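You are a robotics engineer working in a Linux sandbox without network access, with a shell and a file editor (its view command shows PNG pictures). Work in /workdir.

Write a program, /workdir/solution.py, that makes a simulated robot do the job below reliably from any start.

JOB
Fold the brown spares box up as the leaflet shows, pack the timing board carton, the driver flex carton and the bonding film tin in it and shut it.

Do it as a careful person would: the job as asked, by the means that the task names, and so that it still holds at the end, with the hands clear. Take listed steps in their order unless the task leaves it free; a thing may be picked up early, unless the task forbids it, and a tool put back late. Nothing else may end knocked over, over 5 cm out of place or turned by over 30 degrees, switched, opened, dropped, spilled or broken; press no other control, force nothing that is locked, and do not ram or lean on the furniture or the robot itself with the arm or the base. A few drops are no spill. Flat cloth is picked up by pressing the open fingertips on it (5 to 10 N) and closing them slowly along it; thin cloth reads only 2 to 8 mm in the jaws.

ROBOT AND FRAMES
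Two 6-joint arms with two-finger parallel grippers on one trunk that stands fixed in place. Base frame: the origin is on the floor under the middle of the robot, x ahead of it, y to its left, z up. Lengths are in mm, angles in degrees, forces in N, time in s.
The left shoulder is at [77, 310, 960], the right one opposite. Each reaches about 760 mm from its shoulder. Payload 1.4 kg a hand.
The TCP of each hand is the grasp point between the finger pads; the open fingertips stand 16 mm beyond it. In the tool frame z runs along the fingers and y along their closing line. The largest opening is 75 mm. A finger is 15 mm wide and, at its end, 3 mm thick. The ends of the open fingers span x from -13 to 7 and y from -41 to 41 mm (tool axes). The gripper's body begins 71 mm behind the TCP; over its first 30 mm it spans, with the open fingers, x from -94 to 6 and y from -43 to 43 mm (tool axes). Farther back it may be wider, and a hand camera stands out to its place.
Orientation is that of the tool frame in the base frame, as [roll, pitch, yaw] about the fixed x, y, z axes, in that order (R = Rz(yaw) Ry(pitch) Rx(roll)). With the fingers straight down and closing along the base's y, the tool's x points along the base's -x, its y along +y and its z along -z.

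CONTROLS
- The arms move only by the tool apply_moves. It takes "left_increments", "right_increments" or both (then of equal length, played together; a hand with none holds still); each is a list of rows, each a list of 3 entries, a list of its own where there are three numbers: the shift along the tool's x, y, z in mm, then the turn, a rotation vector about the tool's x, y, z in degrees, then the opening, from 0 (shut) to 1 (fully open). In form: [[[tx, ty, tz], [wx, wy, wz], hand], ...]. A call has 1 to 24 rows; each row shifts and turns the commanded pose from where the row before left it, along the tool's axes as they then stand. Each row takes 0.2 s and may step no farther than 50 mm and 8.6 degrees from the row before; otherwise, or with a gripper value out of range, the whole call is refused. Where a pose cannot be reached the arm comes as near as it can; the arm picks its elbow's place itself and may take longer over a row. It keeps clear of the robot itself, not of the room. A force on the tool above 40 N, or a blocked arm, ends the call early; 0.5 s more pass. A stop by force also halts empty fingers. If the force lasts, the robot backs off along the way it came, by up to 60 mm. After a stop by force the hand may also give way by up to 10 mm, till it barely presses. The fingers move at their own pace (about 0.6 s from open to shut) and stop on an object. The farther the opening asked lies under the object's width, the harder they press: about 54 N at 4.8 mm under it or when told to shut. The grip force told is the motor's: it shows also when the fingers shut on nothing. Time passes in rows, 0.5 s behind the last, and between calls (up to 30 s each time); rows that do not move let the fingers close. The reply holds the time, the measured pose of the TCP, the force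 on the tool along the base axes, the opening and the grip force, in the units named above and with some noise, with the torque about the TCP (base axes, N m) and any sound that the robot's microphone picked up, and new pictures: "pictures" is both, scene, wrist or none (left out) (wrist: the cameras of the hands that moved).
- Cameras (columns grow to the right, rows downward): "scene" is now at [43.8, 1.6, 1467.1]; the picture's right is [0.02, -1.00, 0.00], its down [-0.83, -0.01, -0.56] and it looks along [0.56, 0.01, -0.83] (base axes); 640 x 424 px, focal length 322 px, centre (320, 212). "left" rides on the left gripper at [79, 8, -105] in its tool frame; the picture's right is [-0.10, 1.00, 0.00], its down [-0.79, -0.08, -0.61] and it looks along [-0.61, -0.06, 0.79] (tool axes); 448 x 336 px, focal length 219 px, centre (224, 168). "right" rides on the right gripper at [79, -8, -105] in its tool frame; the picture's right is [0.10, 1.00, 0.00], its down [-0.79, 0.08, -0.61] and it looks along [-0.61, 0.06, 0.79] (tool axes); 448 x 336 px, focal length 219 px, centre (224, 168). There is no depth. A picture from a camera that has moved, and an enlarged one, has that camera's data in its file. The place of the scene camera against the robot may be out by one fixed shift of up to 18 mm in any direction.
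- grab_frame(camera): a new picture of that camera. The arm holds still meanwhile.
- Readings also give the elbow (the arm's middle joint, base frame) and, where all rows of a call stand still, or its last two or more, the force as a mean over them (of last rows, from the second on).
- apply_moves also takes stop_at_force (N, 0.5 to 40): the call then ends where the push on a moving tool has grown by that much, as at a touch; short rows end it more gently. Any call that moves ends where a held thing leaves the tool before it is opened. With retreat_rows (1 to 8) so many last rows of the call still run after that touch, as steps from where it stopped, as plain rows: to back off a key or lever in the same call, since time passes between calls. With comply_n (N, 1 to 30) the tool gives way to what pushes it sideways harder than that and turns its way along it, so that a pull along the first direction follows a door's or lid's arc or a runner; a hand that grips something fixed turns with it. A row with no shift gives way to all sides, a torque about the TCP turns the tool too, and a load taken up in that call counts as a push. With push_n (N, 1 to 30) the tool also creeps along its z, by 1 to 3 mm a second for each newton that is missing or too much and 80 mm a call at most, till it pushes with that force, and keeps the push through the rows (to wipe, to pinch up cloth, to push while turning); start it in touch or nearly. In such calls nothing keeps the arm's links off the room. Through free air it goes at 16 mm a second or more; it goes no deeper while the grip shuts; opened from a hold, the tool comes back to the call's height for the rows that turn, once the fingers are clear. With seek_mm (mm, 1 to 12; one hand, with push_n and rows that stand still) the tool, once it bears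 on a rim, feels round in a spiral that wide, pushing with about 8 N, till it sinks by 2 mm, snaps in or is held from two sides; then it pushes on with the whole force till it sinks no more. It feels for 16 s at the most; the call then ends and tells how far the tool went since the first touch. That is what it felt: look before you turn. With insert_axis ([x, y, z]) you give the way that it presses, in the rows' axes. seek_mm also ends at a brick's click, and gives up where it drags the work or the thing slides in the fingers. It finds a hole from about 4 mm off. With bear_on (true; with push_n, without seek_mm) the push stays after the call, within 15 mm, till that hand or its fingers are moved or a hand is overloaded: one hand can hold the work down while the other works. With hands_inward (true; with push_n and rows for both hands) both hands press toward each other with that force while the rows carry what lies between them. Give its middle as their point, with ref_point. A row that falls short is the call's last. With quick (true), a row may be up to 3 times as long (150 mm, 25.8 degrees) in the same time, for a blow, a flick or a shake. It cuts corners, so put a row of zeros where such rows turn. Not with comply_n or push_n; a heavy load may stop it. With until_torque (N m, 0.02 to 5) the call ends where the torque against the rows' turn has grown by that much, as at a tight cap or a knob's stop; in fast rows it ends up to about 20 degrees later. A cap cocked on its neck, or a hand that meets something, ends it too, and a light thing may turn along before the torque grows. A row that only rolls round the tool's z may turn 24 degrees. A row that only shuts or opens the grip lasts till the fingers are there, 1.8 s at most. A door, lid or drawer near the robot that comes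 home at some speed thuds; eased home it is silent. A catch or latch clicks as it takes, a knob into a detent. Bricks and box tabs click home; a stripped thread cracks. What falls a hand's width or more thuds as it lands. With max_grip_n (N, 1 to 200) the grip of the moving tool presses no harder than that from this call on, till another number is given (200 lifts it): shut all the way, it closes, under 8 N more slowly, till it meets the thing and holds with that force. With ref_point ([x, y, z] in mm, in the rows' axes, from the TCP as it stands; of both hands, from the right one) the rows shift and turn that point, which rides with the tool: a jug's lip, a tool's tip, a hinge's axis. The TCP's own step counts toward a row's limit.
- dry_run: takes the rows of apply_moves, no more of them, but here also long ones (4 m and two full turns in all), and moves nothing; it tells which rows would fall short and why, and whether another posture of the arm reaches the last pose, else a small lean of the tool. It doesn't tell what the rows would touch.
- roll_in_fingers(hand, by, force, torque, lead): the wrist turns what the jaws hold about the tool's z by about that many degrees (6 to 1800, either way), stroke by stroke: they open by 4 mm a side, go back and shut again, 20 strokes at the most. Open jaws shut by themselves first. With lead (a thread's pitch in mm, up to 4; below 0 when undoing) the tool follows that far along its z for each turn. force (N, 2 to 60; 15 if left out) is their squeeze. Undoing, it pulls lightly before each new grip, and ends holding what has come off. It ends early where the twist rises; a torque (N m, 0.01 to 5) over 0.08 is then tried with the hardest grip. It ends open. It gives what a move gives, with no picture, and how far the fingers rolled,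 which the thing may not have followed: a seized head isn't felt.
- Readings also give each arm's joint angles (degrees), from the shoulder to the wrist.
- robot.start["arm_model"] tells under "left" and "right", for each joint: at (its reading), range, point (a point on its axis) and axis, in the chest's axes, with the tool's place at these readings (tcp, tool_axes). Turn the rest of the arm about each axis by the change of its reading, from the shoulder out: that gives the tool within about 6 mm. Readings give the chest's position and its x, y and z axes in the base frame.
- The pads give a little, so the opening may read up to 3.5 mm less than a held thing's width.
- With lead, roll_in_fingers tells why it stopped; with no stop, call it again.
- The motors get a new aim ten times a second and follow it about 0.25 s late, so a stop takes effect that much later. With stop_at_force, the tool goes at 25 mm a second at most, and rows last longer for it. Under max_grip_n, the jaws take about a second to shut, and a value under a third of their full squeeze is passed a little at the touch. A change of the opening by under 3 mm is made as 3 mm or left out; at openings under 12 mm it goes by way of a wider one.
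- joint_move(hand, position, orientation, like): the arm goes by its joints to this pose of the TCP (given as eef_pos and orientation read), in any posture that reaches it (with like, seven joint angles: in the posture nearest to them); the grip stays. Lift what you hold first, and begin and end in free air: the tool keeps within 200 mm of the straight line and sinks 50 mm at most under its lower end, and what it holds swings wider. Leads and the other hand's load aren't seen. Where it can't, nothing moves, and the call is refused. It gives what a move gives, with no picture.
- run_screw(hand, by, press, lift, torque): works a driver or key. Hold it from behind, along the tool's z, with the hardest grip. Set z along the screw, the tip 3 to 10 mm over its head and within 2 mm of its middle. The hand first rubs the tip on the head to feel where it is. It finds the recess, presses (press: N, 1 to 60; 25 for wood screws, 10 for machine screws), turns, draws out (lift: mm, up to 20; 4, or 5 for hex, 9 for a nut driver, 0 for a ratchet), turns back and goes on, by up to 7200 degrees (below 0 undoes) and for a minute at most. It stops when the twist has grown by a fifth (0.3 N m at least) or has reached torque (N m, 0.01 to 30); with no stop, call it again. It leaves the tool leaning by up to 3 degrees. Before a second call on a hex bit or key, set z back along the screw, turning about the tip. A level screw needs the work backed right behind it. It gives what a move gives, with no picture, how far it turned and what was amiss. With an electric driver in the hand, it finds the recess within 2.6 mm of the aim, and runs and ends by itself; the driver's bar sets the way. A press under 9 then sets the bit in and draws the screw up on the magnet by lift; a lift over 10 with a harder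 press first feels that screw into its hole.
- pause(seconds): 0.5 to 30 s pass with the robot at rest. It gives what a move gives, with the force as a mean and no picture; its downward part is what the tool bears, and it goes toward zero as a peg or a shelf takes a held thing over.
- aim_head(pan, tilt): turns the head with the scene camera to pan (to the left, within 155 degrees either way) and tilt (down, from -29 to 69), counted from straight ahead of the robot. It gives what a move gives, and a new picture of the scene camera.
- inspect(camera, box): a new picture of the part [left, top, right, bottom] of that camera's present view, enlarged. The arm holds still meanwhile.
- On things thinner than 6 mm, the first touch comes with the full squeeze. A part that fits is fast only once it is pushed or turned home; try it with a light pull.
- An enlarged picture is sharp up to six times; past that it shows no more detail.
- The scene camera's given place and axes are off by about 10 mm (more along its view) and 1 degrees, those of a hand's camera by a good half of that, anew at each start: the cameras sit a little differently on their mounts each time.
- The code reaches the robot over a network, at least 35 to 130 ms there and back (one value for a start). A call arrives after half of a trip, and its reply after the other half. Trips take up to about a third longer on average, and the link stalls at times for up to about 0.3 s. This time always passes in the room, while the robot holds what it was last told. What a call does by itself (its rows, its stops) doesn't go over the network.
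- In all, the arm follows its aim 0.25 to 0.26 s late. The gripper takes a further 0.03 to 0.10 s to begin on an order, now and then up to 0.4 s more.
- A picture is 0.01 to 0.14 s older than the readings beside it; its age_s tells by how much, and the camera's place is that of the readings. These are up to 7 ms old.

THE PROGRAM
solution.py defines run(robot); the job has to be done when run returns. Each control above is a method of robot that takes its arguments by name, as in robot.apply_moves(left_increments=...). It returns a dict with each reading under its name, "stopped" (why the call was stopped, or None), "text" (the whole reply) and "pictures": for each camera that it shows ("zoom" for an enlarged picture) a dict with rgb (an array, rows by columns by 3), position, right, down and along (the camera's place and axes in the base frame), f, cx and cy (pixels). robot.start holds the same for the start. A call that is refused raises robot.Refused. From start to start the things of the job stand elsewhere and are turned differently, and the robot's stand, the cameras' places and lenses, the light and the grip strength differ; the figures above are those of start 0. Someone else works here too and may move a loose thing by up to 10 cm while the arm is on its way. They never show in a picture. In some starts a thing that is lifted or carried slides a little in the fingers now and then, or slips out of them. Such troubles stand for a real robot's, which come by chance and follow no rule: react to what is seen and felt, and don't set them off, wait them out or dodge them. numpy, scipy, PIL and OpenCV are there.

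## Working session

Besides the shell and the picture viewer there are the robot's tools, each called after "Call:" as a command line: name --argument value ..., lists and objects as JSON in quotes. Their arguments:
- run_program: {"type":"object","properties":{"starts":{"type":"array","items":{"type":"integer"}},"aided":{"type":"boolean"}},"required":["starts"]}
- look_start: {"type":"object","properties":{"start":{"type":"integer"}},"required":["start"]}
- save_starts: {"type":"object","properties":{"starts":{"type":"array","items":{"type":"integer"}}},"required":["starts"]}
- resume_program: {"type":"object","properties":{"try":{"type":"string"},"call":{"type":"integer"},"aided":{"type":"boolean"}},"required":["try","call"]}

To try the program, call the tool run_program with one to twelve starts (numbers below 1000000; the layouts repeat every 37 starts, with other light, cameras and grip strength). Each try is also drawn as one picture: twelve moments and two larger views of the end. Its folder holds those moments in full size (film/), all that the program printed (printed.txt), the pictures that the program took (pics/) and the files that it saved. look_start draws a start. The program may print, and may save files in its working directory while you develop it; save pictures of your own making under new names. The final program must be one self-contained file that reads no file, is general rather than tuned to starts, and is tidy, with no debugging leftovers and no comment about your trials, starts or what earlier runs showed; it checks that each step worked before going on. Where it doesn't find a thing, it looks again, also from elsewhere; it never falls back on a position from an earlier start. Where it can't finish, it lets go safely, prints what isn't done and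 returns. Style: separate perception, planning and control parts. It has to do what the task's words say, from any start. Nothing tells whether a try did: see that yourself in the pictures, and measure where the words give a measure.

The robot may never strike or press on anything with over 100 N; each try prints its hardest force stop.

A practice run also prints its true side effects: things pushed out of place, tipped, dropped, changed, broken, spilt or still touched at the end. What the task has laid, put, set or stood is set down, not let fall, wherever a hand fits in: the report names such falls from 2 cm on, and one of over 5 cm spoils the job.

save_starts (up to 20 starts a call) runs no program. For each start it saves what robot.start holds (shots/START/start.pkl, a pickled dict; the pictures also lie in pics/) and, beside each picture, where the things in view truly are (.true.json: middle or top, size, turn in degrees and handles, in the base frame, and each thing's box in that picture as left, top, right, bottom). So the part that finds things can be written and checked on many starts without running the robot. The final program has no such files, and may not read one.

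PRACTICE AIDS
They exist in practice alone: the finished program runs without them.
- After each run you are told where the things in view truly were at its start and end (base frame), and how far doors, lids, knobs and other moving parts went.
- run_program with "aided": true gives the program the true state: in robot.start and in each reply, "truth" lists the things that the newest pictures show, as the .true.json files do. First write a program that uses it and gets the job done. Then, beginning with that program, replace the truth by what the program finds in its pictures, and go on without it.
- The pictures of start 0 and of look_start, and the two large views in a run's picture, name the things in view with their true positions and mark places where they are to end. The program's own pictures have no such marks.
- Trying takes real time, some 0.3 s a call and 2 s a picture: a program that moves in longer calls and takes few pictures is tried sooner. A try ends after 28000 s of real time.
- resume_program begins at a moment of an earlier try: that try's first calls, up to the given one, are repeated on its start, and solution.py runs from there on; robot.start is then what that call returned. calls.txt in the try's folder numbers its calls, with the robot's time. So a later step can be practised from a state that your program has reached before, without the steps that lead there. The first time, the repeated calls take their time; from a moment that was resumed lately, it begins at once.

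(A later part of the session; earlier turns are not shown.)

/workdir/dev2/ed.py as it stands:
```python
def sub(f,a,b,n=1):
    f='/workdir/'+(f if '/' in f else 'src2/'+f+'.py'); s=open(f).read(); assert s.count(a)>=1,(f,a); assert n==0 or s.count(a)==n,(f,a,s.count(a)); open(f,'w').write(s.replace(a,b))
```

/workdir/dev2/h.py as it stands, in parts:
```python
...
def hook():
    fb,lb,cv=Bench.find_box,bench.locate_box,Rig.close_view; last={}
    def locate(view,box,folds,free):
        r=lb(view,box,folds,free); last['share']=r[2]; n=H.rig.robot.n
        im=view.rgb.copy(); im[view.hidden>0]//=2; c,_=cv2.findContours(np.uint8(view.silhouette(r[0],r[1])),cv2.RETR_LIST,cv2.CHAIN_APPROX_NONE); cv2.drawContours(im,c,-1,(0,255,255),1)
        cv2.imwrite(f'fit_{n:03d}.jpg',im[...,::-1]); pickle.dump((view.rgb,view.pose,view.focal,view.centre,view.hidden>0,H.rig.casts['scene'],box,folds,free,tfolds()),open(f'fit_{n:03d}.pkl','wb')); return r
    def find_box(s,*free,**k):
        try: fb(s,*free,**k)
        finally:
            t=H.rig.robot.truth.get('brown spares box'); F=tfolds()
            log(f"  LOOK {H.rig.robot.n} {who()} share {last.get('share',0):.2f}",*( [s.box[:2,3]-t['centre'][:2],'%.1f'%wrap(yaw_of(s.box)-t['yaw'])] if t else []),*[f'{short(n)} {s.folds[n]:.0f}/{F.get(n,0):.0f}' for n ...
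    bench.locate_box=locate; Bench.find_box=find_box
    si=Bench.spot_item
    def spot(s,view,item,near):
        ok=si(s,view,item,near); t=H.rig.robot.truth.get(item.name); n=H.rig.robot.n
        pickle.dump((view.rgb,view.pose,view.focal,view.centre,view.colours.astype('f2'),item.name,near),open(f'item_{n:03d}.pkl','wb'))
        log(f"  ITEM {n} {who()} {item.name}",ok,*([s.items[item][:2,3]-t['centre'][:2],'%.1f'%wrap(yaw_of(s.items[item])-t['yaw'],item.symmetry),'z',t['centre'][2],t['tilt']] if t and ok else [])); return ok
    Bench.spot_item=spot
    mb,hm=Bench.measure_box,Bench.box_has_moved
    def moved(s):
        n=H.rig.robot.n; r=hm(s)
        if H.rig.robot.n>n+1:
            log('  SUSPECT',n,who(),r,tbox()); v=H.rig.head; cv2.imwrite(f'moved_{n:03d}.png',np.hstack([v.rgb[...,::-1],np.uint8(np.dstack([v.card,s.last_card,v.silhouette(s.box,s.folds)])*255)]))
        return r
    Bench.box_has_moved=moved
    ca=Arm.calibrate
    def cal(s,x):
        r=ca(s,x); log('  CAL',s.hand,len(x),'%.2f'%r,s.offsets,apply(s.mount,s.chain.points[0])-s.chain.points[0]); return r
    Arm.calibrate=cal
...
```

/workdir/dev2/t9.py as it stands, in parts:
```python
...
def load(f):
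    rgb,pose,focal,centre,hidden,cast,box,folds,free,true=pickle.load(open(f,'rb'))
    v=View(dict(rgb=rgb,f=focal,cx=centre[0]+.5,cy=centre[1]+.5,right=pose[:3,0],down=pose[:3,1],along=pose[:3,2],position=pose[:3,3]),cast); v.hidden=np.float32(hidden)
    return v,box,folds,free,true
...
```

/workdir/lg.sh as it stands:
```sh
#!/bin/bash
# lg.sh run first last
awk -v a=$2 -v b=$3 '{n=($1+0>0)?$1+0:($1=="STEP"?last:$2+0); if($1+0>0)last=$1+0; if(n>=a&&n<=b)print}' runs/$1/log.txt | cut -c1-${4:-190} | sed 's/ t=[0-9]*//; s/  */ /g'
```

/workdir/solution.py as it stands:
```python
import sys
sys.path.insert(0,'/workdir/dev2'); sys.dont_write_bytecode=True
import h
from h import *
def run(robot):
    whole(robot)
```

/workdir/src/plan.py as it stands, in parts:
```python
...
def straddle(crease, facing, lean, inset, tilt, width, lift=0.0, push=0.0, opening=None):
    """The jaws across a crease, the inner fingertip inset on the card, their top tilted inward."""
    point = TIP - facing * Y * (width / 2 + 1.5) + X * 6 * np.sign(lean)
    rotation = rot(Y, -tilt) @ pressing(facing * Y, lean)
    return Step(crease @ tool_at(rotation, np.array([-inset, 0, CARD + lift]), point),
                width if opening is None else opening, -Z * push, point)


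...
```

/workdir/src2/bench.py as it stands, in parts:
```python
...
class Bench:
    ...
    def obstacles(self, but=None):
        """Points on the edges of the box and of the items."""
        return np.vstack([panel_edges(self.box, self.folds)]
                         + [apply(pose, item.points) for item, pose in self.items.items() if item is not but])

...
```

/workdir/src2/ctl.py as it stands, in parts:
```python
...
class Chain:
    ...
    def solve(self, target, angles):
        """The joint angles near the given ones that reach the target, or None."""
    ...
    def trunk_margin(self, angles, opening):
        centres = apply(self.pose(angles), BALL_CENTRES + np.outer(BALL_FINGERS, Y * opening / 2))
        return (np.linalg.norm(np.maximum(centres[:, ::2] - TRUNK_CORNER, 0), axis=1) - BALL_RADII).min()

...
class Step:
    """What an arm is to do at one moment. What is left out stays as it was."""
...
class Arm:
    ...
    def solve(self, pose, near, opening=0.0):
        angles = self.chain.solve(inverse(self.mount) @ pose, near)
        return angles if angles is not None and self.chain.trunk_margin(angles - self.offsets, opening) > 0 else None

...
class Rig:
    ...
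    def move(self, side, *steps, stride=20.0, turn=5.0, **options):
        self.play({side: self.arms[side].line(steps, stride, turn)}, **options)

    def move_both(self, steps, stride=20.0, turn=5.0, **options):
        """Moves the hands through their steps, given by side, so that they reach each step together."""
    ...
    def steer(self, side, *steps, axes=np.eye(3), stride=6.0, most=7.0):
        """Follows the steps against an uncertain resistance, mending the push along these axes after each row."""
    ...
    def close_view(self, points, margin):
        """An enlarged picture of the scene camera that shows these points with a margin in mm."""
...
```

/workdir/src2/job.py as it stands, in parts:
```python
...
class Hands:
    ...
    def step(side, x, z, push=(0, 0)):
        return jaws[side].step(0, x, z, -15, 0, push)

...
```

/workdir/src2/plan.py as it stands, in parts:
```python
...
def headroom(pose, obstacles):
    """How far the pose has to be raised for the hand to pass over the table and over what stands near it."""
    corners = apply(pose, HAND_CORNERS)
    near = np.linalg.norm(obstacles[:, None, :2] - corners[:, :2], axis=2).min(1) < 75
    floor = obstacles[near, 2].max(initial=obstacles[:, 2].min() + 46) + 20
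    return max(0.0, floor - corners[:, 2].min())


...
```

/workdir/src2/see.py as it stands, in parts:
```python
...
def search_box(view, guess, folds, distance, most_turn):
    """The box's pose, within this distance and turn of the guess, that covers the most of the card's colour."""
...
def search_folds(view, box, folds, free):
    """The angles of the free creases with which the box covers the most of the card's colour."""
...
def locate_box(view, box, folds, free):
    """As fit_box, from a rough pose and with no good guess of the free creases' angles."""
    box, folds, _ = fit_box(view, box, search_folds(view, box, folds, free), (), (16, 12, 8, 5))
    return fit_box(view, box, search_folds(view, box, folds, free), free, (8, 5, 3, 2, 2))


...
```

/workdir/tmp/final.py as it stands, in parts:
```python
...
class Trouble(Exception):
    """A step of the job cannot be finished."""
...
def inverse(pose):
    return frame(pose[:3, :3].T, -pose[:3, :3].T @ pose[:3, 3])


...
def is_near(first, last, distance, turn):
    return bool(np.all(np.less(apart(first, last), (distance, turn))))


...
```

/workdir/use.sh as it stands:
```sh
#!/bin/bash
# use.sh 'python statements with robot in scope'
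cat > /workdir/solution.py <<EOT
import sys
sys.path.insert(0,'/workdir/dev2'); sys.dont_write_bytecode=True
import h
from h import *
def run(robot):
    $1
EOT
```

```bash
cd /workdir/dev2; cat > t16.py <<'E'
import sys,pickle; sys.path.insert(0,'/workdir/src2'); sys.dont_write_bytecode=True
from job import *
np.set_printoptions(precision=1,suppress=True,linewidth=200)
H,n,t=pickle.load(open('/workdir/runs/087_start116/s1.pkl','rb'))
a=H.arms[LEFT]; print(a.goal.angles,a.reading,a.chain.low,a.chain.high,a.offsets,a.chain.trunk_margin(a.goal.angles-a.offsets,0),a.chain.trunk_margin(a.reading,75))
print(headroom(a.aim,H.bench.obstacles()), a.chain.solve(inverse(a.mount)@a.aim,a.goal.angles))
E
python3 t16.py
```

```text
[ 70.6  49.3  67.9  69.7 109.  -24. ] [ 71.4  49.5  68.3  71.2 108.8 -25.9] [-148.  -88.    2.  -88.    2. -118.] [173. 118. 175.  88. 178. 118.] [-0.8 -0.7 -1.  -1.4  0.3  1.9] 29.180943730845186 2.73548824714058
0.0 [ 70.6  49.3  67.9  69.7 109.  -24. ]
```

```bash
cd /workdir/dev2; python3 - <<'E'
from ed import sub
sub('ctl','''        scale = np.array([1, 1, 1, 3, 3, 3.0])
''','''        scale = np.array([1, 1, 1, 3, 3, 3.0])
        low, high = np.minimum(self.low, angles), np.maximum(self.high, angles)
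''')
sub('ctl','''np.abs(change).max()), self.low, self.high)
        return None''','''np.abs(change).max()), low, high)
        return None''')
sub('ctl','''    def solve(self, pose, near, opening=0.0):
        angles = self.chain.solve(inverse(self.mount) @ pose, near)
        return angles if angles is not None and self.chain.trunk_margin(angles - self.offsets, opening) > 0 else None
''','''    def solve(self, pose, near, opening=0.0):
        """The joint angles for the pose, or None. They keep off the trunk, or at least as far off as the arm is now."""
        angles = self.chain.solve(inverse(self.mount) @ pose, near)
        if angles is None:
            return None
        margin = self.chain.trunk_margin(angles - self.offsets, opening)
        if margin > 0 or margin > self.chain.trunk_margin(self.goal.angles - self.offsets, self.goal.opening) - 1:
            return angles
        return None
''')
sub('bench','''        try:
            self.box, self.folds = self.measure_box(view, free, *((25, 12) if held else (160, 60)))
        except Trouble:
            if held:
                raise
            self.box, self.folds = self.measure_box(view, free, np.inf, 180)
        self.last_card = view.card

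    def measure_box(self, view, free, distance, turn):
        box, folds = self.box, self.folds
        for _ in range(2 if free else 1):
            folds = search_folds(view, box, folds, free)
            box = search_box(view, box, folds, distance, turn)
        box, folds, share = locate_box(self.close_view(box, folds), box, folds, free)
        if share < 0.35:
            raise Trouble('the box does not look as it should')
        return box, folds
''','''        fits = [self.measure_box(view, self.folds, free, *((25, 12) if held else (160, 60)))]
        stands = [{'back': back, 'lid': lid} for back, lid in LID_STANDS if 'lid' in free]
        for stand in [] if held else stands + [{}]:
            if fits[-1][-1] < 0.55:
                guess = {**self.folds, **stand}
                fits.append(self.measure_box(view, guess, free, np.inf, 60 if stand else 180, pose_first=True))
        box, folds, share = max(fits, key=lambda fit: fit[-1])
        if share < 0.35:
            raise Trouble('the box does not look as it should')
        self.box, self.folds, self.last_card = box, folds, view.card

    def measure_box(self, view, folds, free, distance, turn, pose_first=False):
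        """The box's pose and crease angles, from these as a guess, and the share of its outline that then fits."""
        box = search_box(view, self.box, folds, distance, turn) if pose_first else self.box
        for _ in range(2 if free else 1):
            folds = search_folds(view, box, folds, free)
            box = search_box(view, box, folds, distance, turn)
        return locate_box(self.close_view(box, folds), box, folds, free)
''')
sub('bench','''        return not is_near(self.box, self.measure_box(view, (), 130, 30)[0], 5, 2)''','''        box, _, share = self.measure_box(view, self.folds, (), 130, 30)
        return share < 0.35 or not is_near(self.box, box, 5, 2)''')
sub('bench','''corrects it
''','''corrects it
LID_STANDS = (30, 0), (58, 10), (70, 45), (88, 92)      # guesses for the back wall's and the lid's crease
''')
sub('job','''    rig.move(RIGHT, stop(1.4, 12, 0, 22, (-3, 0)), Step(), stop(1.4, 36, 0, 22, (-3, 0)),
             stop(1.4, 36, -55, 26, (-4, 0)), turn=7)
    rig.move_both({LEFT: [straddle(max(angle, over), 4, 0) for angle in (25, 35, 45, 50)],
                   RIGHT: [stop(1.4, 36, -55, 26, (-force, 0)) for force in (4, 3.5, 2.5, 2)]})
    rig.move(RIGHT, front.step(0, 35, 55, -55, 26))
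''','''    rig.move(RIGHT, stop(1.4, 12, 0, 22, (-3, 0)), Step(), stop(1.4, 36, 0, 26, (-3, 0)))
    rig.steer(RIGHT, stop(1.4, 36, -15, 36, (-3, 0)), stop(1.4, 36, -55, 36, (-4, 0)), axes=[Z], most=2.5)
    lift = hands.arms[RIGHT].goal.push[2]
    rig.move_both({LEFT: [straddle(max(angle, over), 4, 0) for angle in (25, 35, 45, 50)],
                   RIGHT: [stop(1.4, 36, -55, 36, (-force, lift)) for force in (4, 3.5, 2.5, 2)]})
    rig.move(RIGHT, front.step(0, 35, 55, -55, 26))
''')
E
grep -n "measure_box" h.py; sed -i 's/    mb,hm=Bench.measure_box,Bench.box_has_moved/    hm=Bench.box_has_moved/' h.py; cd ..; ./use.sh 'H=begin(robot,"087_start113/s15"); attempt(H,"look",lambda H:H.look("back","lid","flap"),None); steps([15])'
```

```text
60:    mb,hm=Bench.measure_box,Bench.box_has_moved
```

Call:
resume_program --try "087_start113" --call 528 --aided true

```text
start 113: the program ran to its end; ended at 1021 s after 65 calls; force stops 0; side effects: none; picture: runs/088_start113/film.png
truly, at the start (base frame, mm): brown spares box middle [317.0, 114.0, 741.0], turned -81.0 degrees; timing board carton middle [360.0, 317.0, 749.0], turned -86.0 degrees; brown spares box inside top [319.0, 114.0, 743.0], turned -81.0 degrees; driver flex carton middle [253.0, -154.0, 749.0], turned -65.0 degrees; bonding film tin middle [406.0, -155.0, 749.0], turned -72.0 degrees; brown spares box left side middle [299.0, 222.0, 741.0], turned to 0.0 degrees (shut 90.0, open 0.0); brown spares box left back ear middle [389.0, 237.0, 741.0], turned to 0.0 degrees (shut 90.0, open 0.0); brown spares box back wall middle [408.0, 129.0, 741.0], turned to -0.0 degrees (shut 90.0, open 0.0); brown spares box left front ear middle [206.0, 206.0, 741.0], turned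 to -0.0 degrees (shut 90.0, open 0.0); brown spares box left lid wing middle [479.0, 241.0, 741.0], turned to 0.0 degrees (shut 90.0, open 0.0); brown spares box right front ear middle [242.0, -9.0, 741.0], turned to -0.0 degrees (shut 90.0, open 0.0); brown spares box front wall middle [226.0, 99.0, 741.0], turned to -0.0 degrees (shut 90.0, open 0.0); brown spares box right side middle [335.0, 6.0, 741.0], turned to 0.0 degrees (shut 90.0, open 0.0); brown spares box lid middle [493.0, 143.0, 741.0], turned to 0.0 degrees (shut 90.0, open 0.0); brown spares box wall top middle [201.0, 95.0, 741.0], turned to -0.0 degrees (shut 90.0, open 0.0); brown spares box inner wall middle [176.0, 91.0, 741.0], turned to 0.0 degrees (shut 90.0, open 0.0)
truly, at the end (base frame, mm): brown spares box middle [427.0, -64.0, 741.0], turned -1.0 degrees; timing board carton middle [385.0, -54.0, 752.0], turned -90.0 degrees; brown spares box inside top [427.0, -63.0, 743.0], turned -1.0 degrees; bonding film tin middle [462.0, -79.0, 752.0], turned -41.0 degrees; brown spares box wall top middle [426.0, -130.0, 787.0], turned to 89.9 degrees (shut 90.0, open 0.0); brown spares box front wall middle [426.0, -134.0, 764.0], turned to 89.4 degrees (shut 90.0, open 0.0); brown spares box inner wall middle [426.0, -127.0, 764.0], turned to 90.7 degrees (shut 90.0, open 0.0); brown spares box lid flap middle [426.0, -123.0, 768.0], turned to 85.2 degrees (shut 90.0, open 0.0); brown spares box right front ear middle [484.0, -131.0, 764.0], turned to 89.6 degrees (shut 90.0, open 0.0); brown spares box left side middle [340.0, -63.0, 764.0], turned to 89.2 degrees (shut 90.0, open 0.0); brown spares box left lid wing middle [345.0, -58.0, 770.0], turned to 89.7 degrees (shut 90.0, open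 0.0)
truly, parts that move: brown spares box left side turns from 90 (shut) to 0 (open) degrees: 0 at the start, 0 to 148.6 on the way, 89.2 at the end; brown spares box left back ear turns from 90 (shut) to 0 (open) degrees: 0 at the start, -29.4 to 150.9 on the way, 89.3 at the end; brown spares box back wall turns from 90 (shut) to 0 (open) degrees: -0 at the start, -1.6 to 90.7 on the way, 87.1 at the end; brown spares box left front ear turns from 90 (shut) to 0 (open) degrees: -0 at the start, -28.7 to 158.7 on the way, 89.6 at the end; brown spares box left lid wing turns from 90 (shut) to 0 (open) degrees: 0 at the start, 0 to 152.9 on the way, 89.7 at the end; brown spares box right front ear turns from 90 (shut) to 0 (open) degrees: -0 at the start, -27.8 to 158.5 on the way, 89.6 at the end; brown spares box front wall turns from 90 (shut) to 0 (open) degrees: -0 at the start, -0 to 90.6 on the way, 89.4 at the end; brown spares box right side turns from 90 (shut) to 0 (open) degrees: 0 at the start, -0.1 to 148.2 on the way, 89.2 at the end
15 shut the box call 593 t=1020 (427,-64,-1) Ls=89 Lbe=89 back=87 Lfe=90 Lw=90 Rfe=90 front=89 Rs=89 lid=93 top=90 inner=91 Rbe=89 Rw=89 flap=85
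```

```bash
cd /workdir; ./lg.sh 088_start113 528 593 200
```

```text
 LOOK 532 <lambda>:6 share 0.91 [-3.1 3.6] -0.2 back 47/58 lid 9/10 flap 36/49
 ITEM 533 find_item:489 timing board carton False
 ITEM 534 find_item:489 timing board carton True [-4.6 3.9] 0.2 z 752.0 0
 ITEM 535 find_item:489 driver flex carton True [-2.7 2.8] 0.2 z 752.0 0
 ITEM 536 find_item:489 bonding film tin False
 ITEM 537 find_item:489 bonding film tin True [-4.2 3.7] 10.7 z 752.0 0
538 take_wall:57 Ls=89 Lbe=90 back=47 Lfe=90 Lw=90 Rfe=90 front=89 Rs=89 lid=9 top=83 inner=96 Rbe=86 Rw=89 flap=49 (422,-148,1) |r [-4 -65 64] miss[-4 1 -2] F[1 -0 -1] w39.2
540 take_wall:58 (422,-148,1) |r [-2 -64 50] miss[-2 1 -1] F[-0 1 0] w28.3
541 take_wall:60 (422,-148,1) |r [-3 -64 9] miss[-3 1 -0] F[1 1 -2] w28.3
542 take_wall:61 (422,-146,0) |r [-3 -64 9] miss[-3 1 -0] F[-0 1 -1] w8.4
543 carry:80 (424,-64,0) |r [-2 18 9] miss[-3 -1 -2] F[3 1 1] w8.4
544 carry:81 (424,-64,0) |r [-1 18 10] miss[-2 -1 -1] F[1 0 1] w8.4
545 carry:81 (425,-63,0) |r [-1 18 9] miss[-2 -1 -2] F[1 0 0] w8.4
546 carry:81 (426,-62,0,tilt 1) |r [2 20 11] miss[1 1 0] F[-0 0 2] w8.4
 LOOK 548 carry:83 share 0.97 [-2.8 3.4] 0.1 back 44/46 lid 10/9 flap 47/49
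549 swing_lid_over:634 (427,-62,0,tilt 1) |l [-3 223 73] miss[-3 -1 -3] F[-0 1 -1] w0.0
550 swing_lid_over:636 (427,-61,0,tilt 1) |l [-1 147 73] miss[-1 1 -0] F[-0 -0 -0] w0.0
551 swing_lid_over:637 back=91 lid=20 Rbe=90 (428,-63,0,tilt 1) |l [-5 52 95] miss[-5 -2 -5] F[1 -3 -2] w0.0
552 swing_lid_over:640 lid=18 (428,-65,0,tilt 1) |l [-5 51 97] miss[-5 -4 -2] F[-1 -2 -2] w64.0
553 swing_lid_over:642 lid=24 (428,-66,0,tilt 6) |r [-2 -73 30] miss[-2 -2 -6] F[-1 4 3] w25.9
554 swing_lid_over:643 (429,-65,1,tilt 5) |r [1 -71 35] miss[1 -1 -1] F[-2 2 2] w29.4
555 swing_lid_over:643 lid=21 (428,-64,1,tilt 4) |r [-0 -71 34] miss[-0 -1 -3] F[-2 2 2] w32.5
556 swing_lid_over:643 (428,-64,1,tilt 3) |r [0 -71 35] miss[0 -1 -1] F[-2 2 2] w36.0
557 swing_lid_over:643 (429,-64,1,tilt 3) |r [0 -71 36] miss[0 -1 0] F[-1 2 2] w36.0
558 swing_lid_over:643 (429,-64,1,tilt 4) |r [0 -71 36] miss[0 -0 1] F[0 3 2] w36.0
559 swing_lid_over:643 (429,-64,1,tilt 4) |r [0 -71 36] miss[0 -0 1] F[-0 3 2] w36.0
560 swing_lid_over:643 (429,-64,1,tilt 3) |r [0 -71 35] miss[0 -0 -0] F[-0 3 1] w36.0
561 swing_lid_over:643 (428,-63,1,tilt 3) |r [-0 -71 33] miss[-0 0 -2] F[-0 3 1] w36.0
562 swing_lid_over:643 (428,-63,0,tilt 3) |r [-0 -71 33] miss[-0 -0 -2] F[0 2 0] w36.0
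563 swing_lid_over:643 lid=17 (428,-62,0) |r [-0 -70 37] miss[-0 1 2] F[-2 5 -1] w35.7
564 swing_lid_over:643 (428,-61,0) |r [-1 -69 38] miss[-1 1 2] F[1 4 -1] w35.7
565 swing_lid_over:645 lid=53 (428,-61,0) |l [-3 28 76] miss[-3 0 -7] F[-0 -2 -0] w64.0 |r [-1 -69 37] miss[-1 1 1] F[1 2 0] w35.7
566 swing_lid_over:647 (428,-61,0) |r [-0 -101 56] miss[-0 3 1] F[2 -2 -0] w25.5
567 tuck_flap:653 lid=62 (428,-64,0) |l [-3 21 69] miss[-3 0 -4] F[1 -0 -3] w61.2 |r [-1 -113 93] miss[-1 1 -2] F[1 1 1] w22.8
 LOOK 569 tuck_flap:655 share 0.96 [-3.5 2.7] -0.1 lid 63/62 flap 49/49
570 tuck_flap:658 (428,-64,0) |r [-1 -92 81] miss[-1 -0 -2] F[0 1 -0] w22.8
571 tuck_flap:659 (428,-65,0) |r [0 -91 83] miss[0 1 -0] F[-1 0 1] w22.8
572 tuck_flap:665 flap=52 (428,-65,0) |l [-5 30 64] miss[-3 -0 -5] F[-1 -1 -3] w61.2 |r [1 -83 83] miss[1 0 -1] F[2 2 -1] w22.8
573 tuck_flap:665 flap=63 (428,-65,0) |l [-5 33 62] miss[-3 -0 -5] F[0 -1 -2] w60.9 |r [1 -79 76] miss[1 0 -0] F[-1 -0 -0] w22.8
574 tuck_flap:665 flap=74 (428,-65,0) |l [-5 36 60] miss[-3 -0 -5] F[1 -3 -3] w60.9 |r [1 -74 70] miss[1 0 0] F[-0 1 0] w22.8
575 tuck_flap:665 flap=85 (428,-65,0) |l [-5 38 58] miss[-3 -0 -5] F[1 -3 -2] w60.9 |r [1 -68 65] miss[1 1 -0] F[-0 2 -1] w22.8
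576 tuck_flap:665 flap=96 (428,-65,0) |l [-5 40 56] miss[-3 -0 -5] F[1 -3 -3] w60.9 |r [1 -61 61] miss[1 1 -0] F[-2 2 0] w22.4
577 tuck_flap:665 lid=64 (428,-65,0) |l [-5 35 58] miss[-3 -0 -5] F[1 -2 -4] w60.9 |r [1 -61 57] miss[1 1 -1] F[-0 3 -0] w22.4
578 tuck_flap:665 lid=67 (428,-65,0) |l [-5 33 58] miss[-3 -0 -4] F[2 -3 -5] w60.9 |r [1 -62 50] miss[1 -0 -3] F[-0 2 0] w22.4
579 tuck_flap:668 lid=84 top=81 inner=98 flap=107 (428,-61,-1) |l [-5 33 46] miss[-3 2 -10] F[1 -7 -7] w60.9 |r [1 -53 33] miss[1 1 -4] F[2 6 2] w16.4
580 tuck_flap:670 back=88 lid=86 (428,-61,-1) |l [-4 29 48] miss[-3 2 -6] F[0 -7 -15] w58.1
581 tuck_flap:675 lid=92 flap=88 (427,-64,-1) |l [-5 18 47] miss[-4 1 -9] F[-1 1 -1] w58.1 |r [-0 -56 80] miss[-0 1 -2] F[2 1 -0] w16.8
582 press_lid:686 (427,-64,-1) |r [-2 -58 49] miss[-2 -1 2] F[-1 0 -14] w16.8
583 press_lid:689 (427,-64,-1) |l [-15 28 104] miss[-2 1 -3] F[-0 -0 1] w57.7
584 press_lid:690 (427,-64,-1) |r [-0 -59 67] miss[-0 -2 -3] F[1 -1 2] w16.8
585 press_lid:691 (427,-64,-1) |l [-167 501 206] miss[-0 1 2] F[-1 -0 0] w57.7
586 press_lid:693 (427,-64,-1) |r [-1 -62 66] miss[-1 0 -0] F[-2 -1 1] w0.0
587 press_lid:695 (427,-64,-1) |r [-1 -61 54] miss[-1 1 0] F[1 1 -1] w0.0
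588 press_lid:695 top=90 inner=91 flap=85 (427,-64,-1) |r [0 -62 48] miss[0 0 -0] F[1 -1 -27] w0.0
589 press_lid:696 (427,-64,-1) |r [1 -64 97] miss[1 -2 -1] F[2 1 0] w0.0
590 shut_box:616 (427,-64,-1) |r [-165 -380 206] miss[-1 -1 2] F[0 1 -0] w0.0
 LOOK 592 shut_box:616 share 1.00 [-3.4 2.8] 0.0 back 87/87 lid 92/93
STEP 15 shut the box call 593 (427,-64,-1) Ls=89 Lbe=89 back=87 Lfe=90 Lw=90 Rfe=90 front=89 Rs=89 lid=93 top=90 inner=91 Rbe=89 Rw=89 flap=85
```

```bash
cd /workdir; cp -r src2 old/src2_088; ./use.sh 'whole(robot)'
```

```text
(no output)
```

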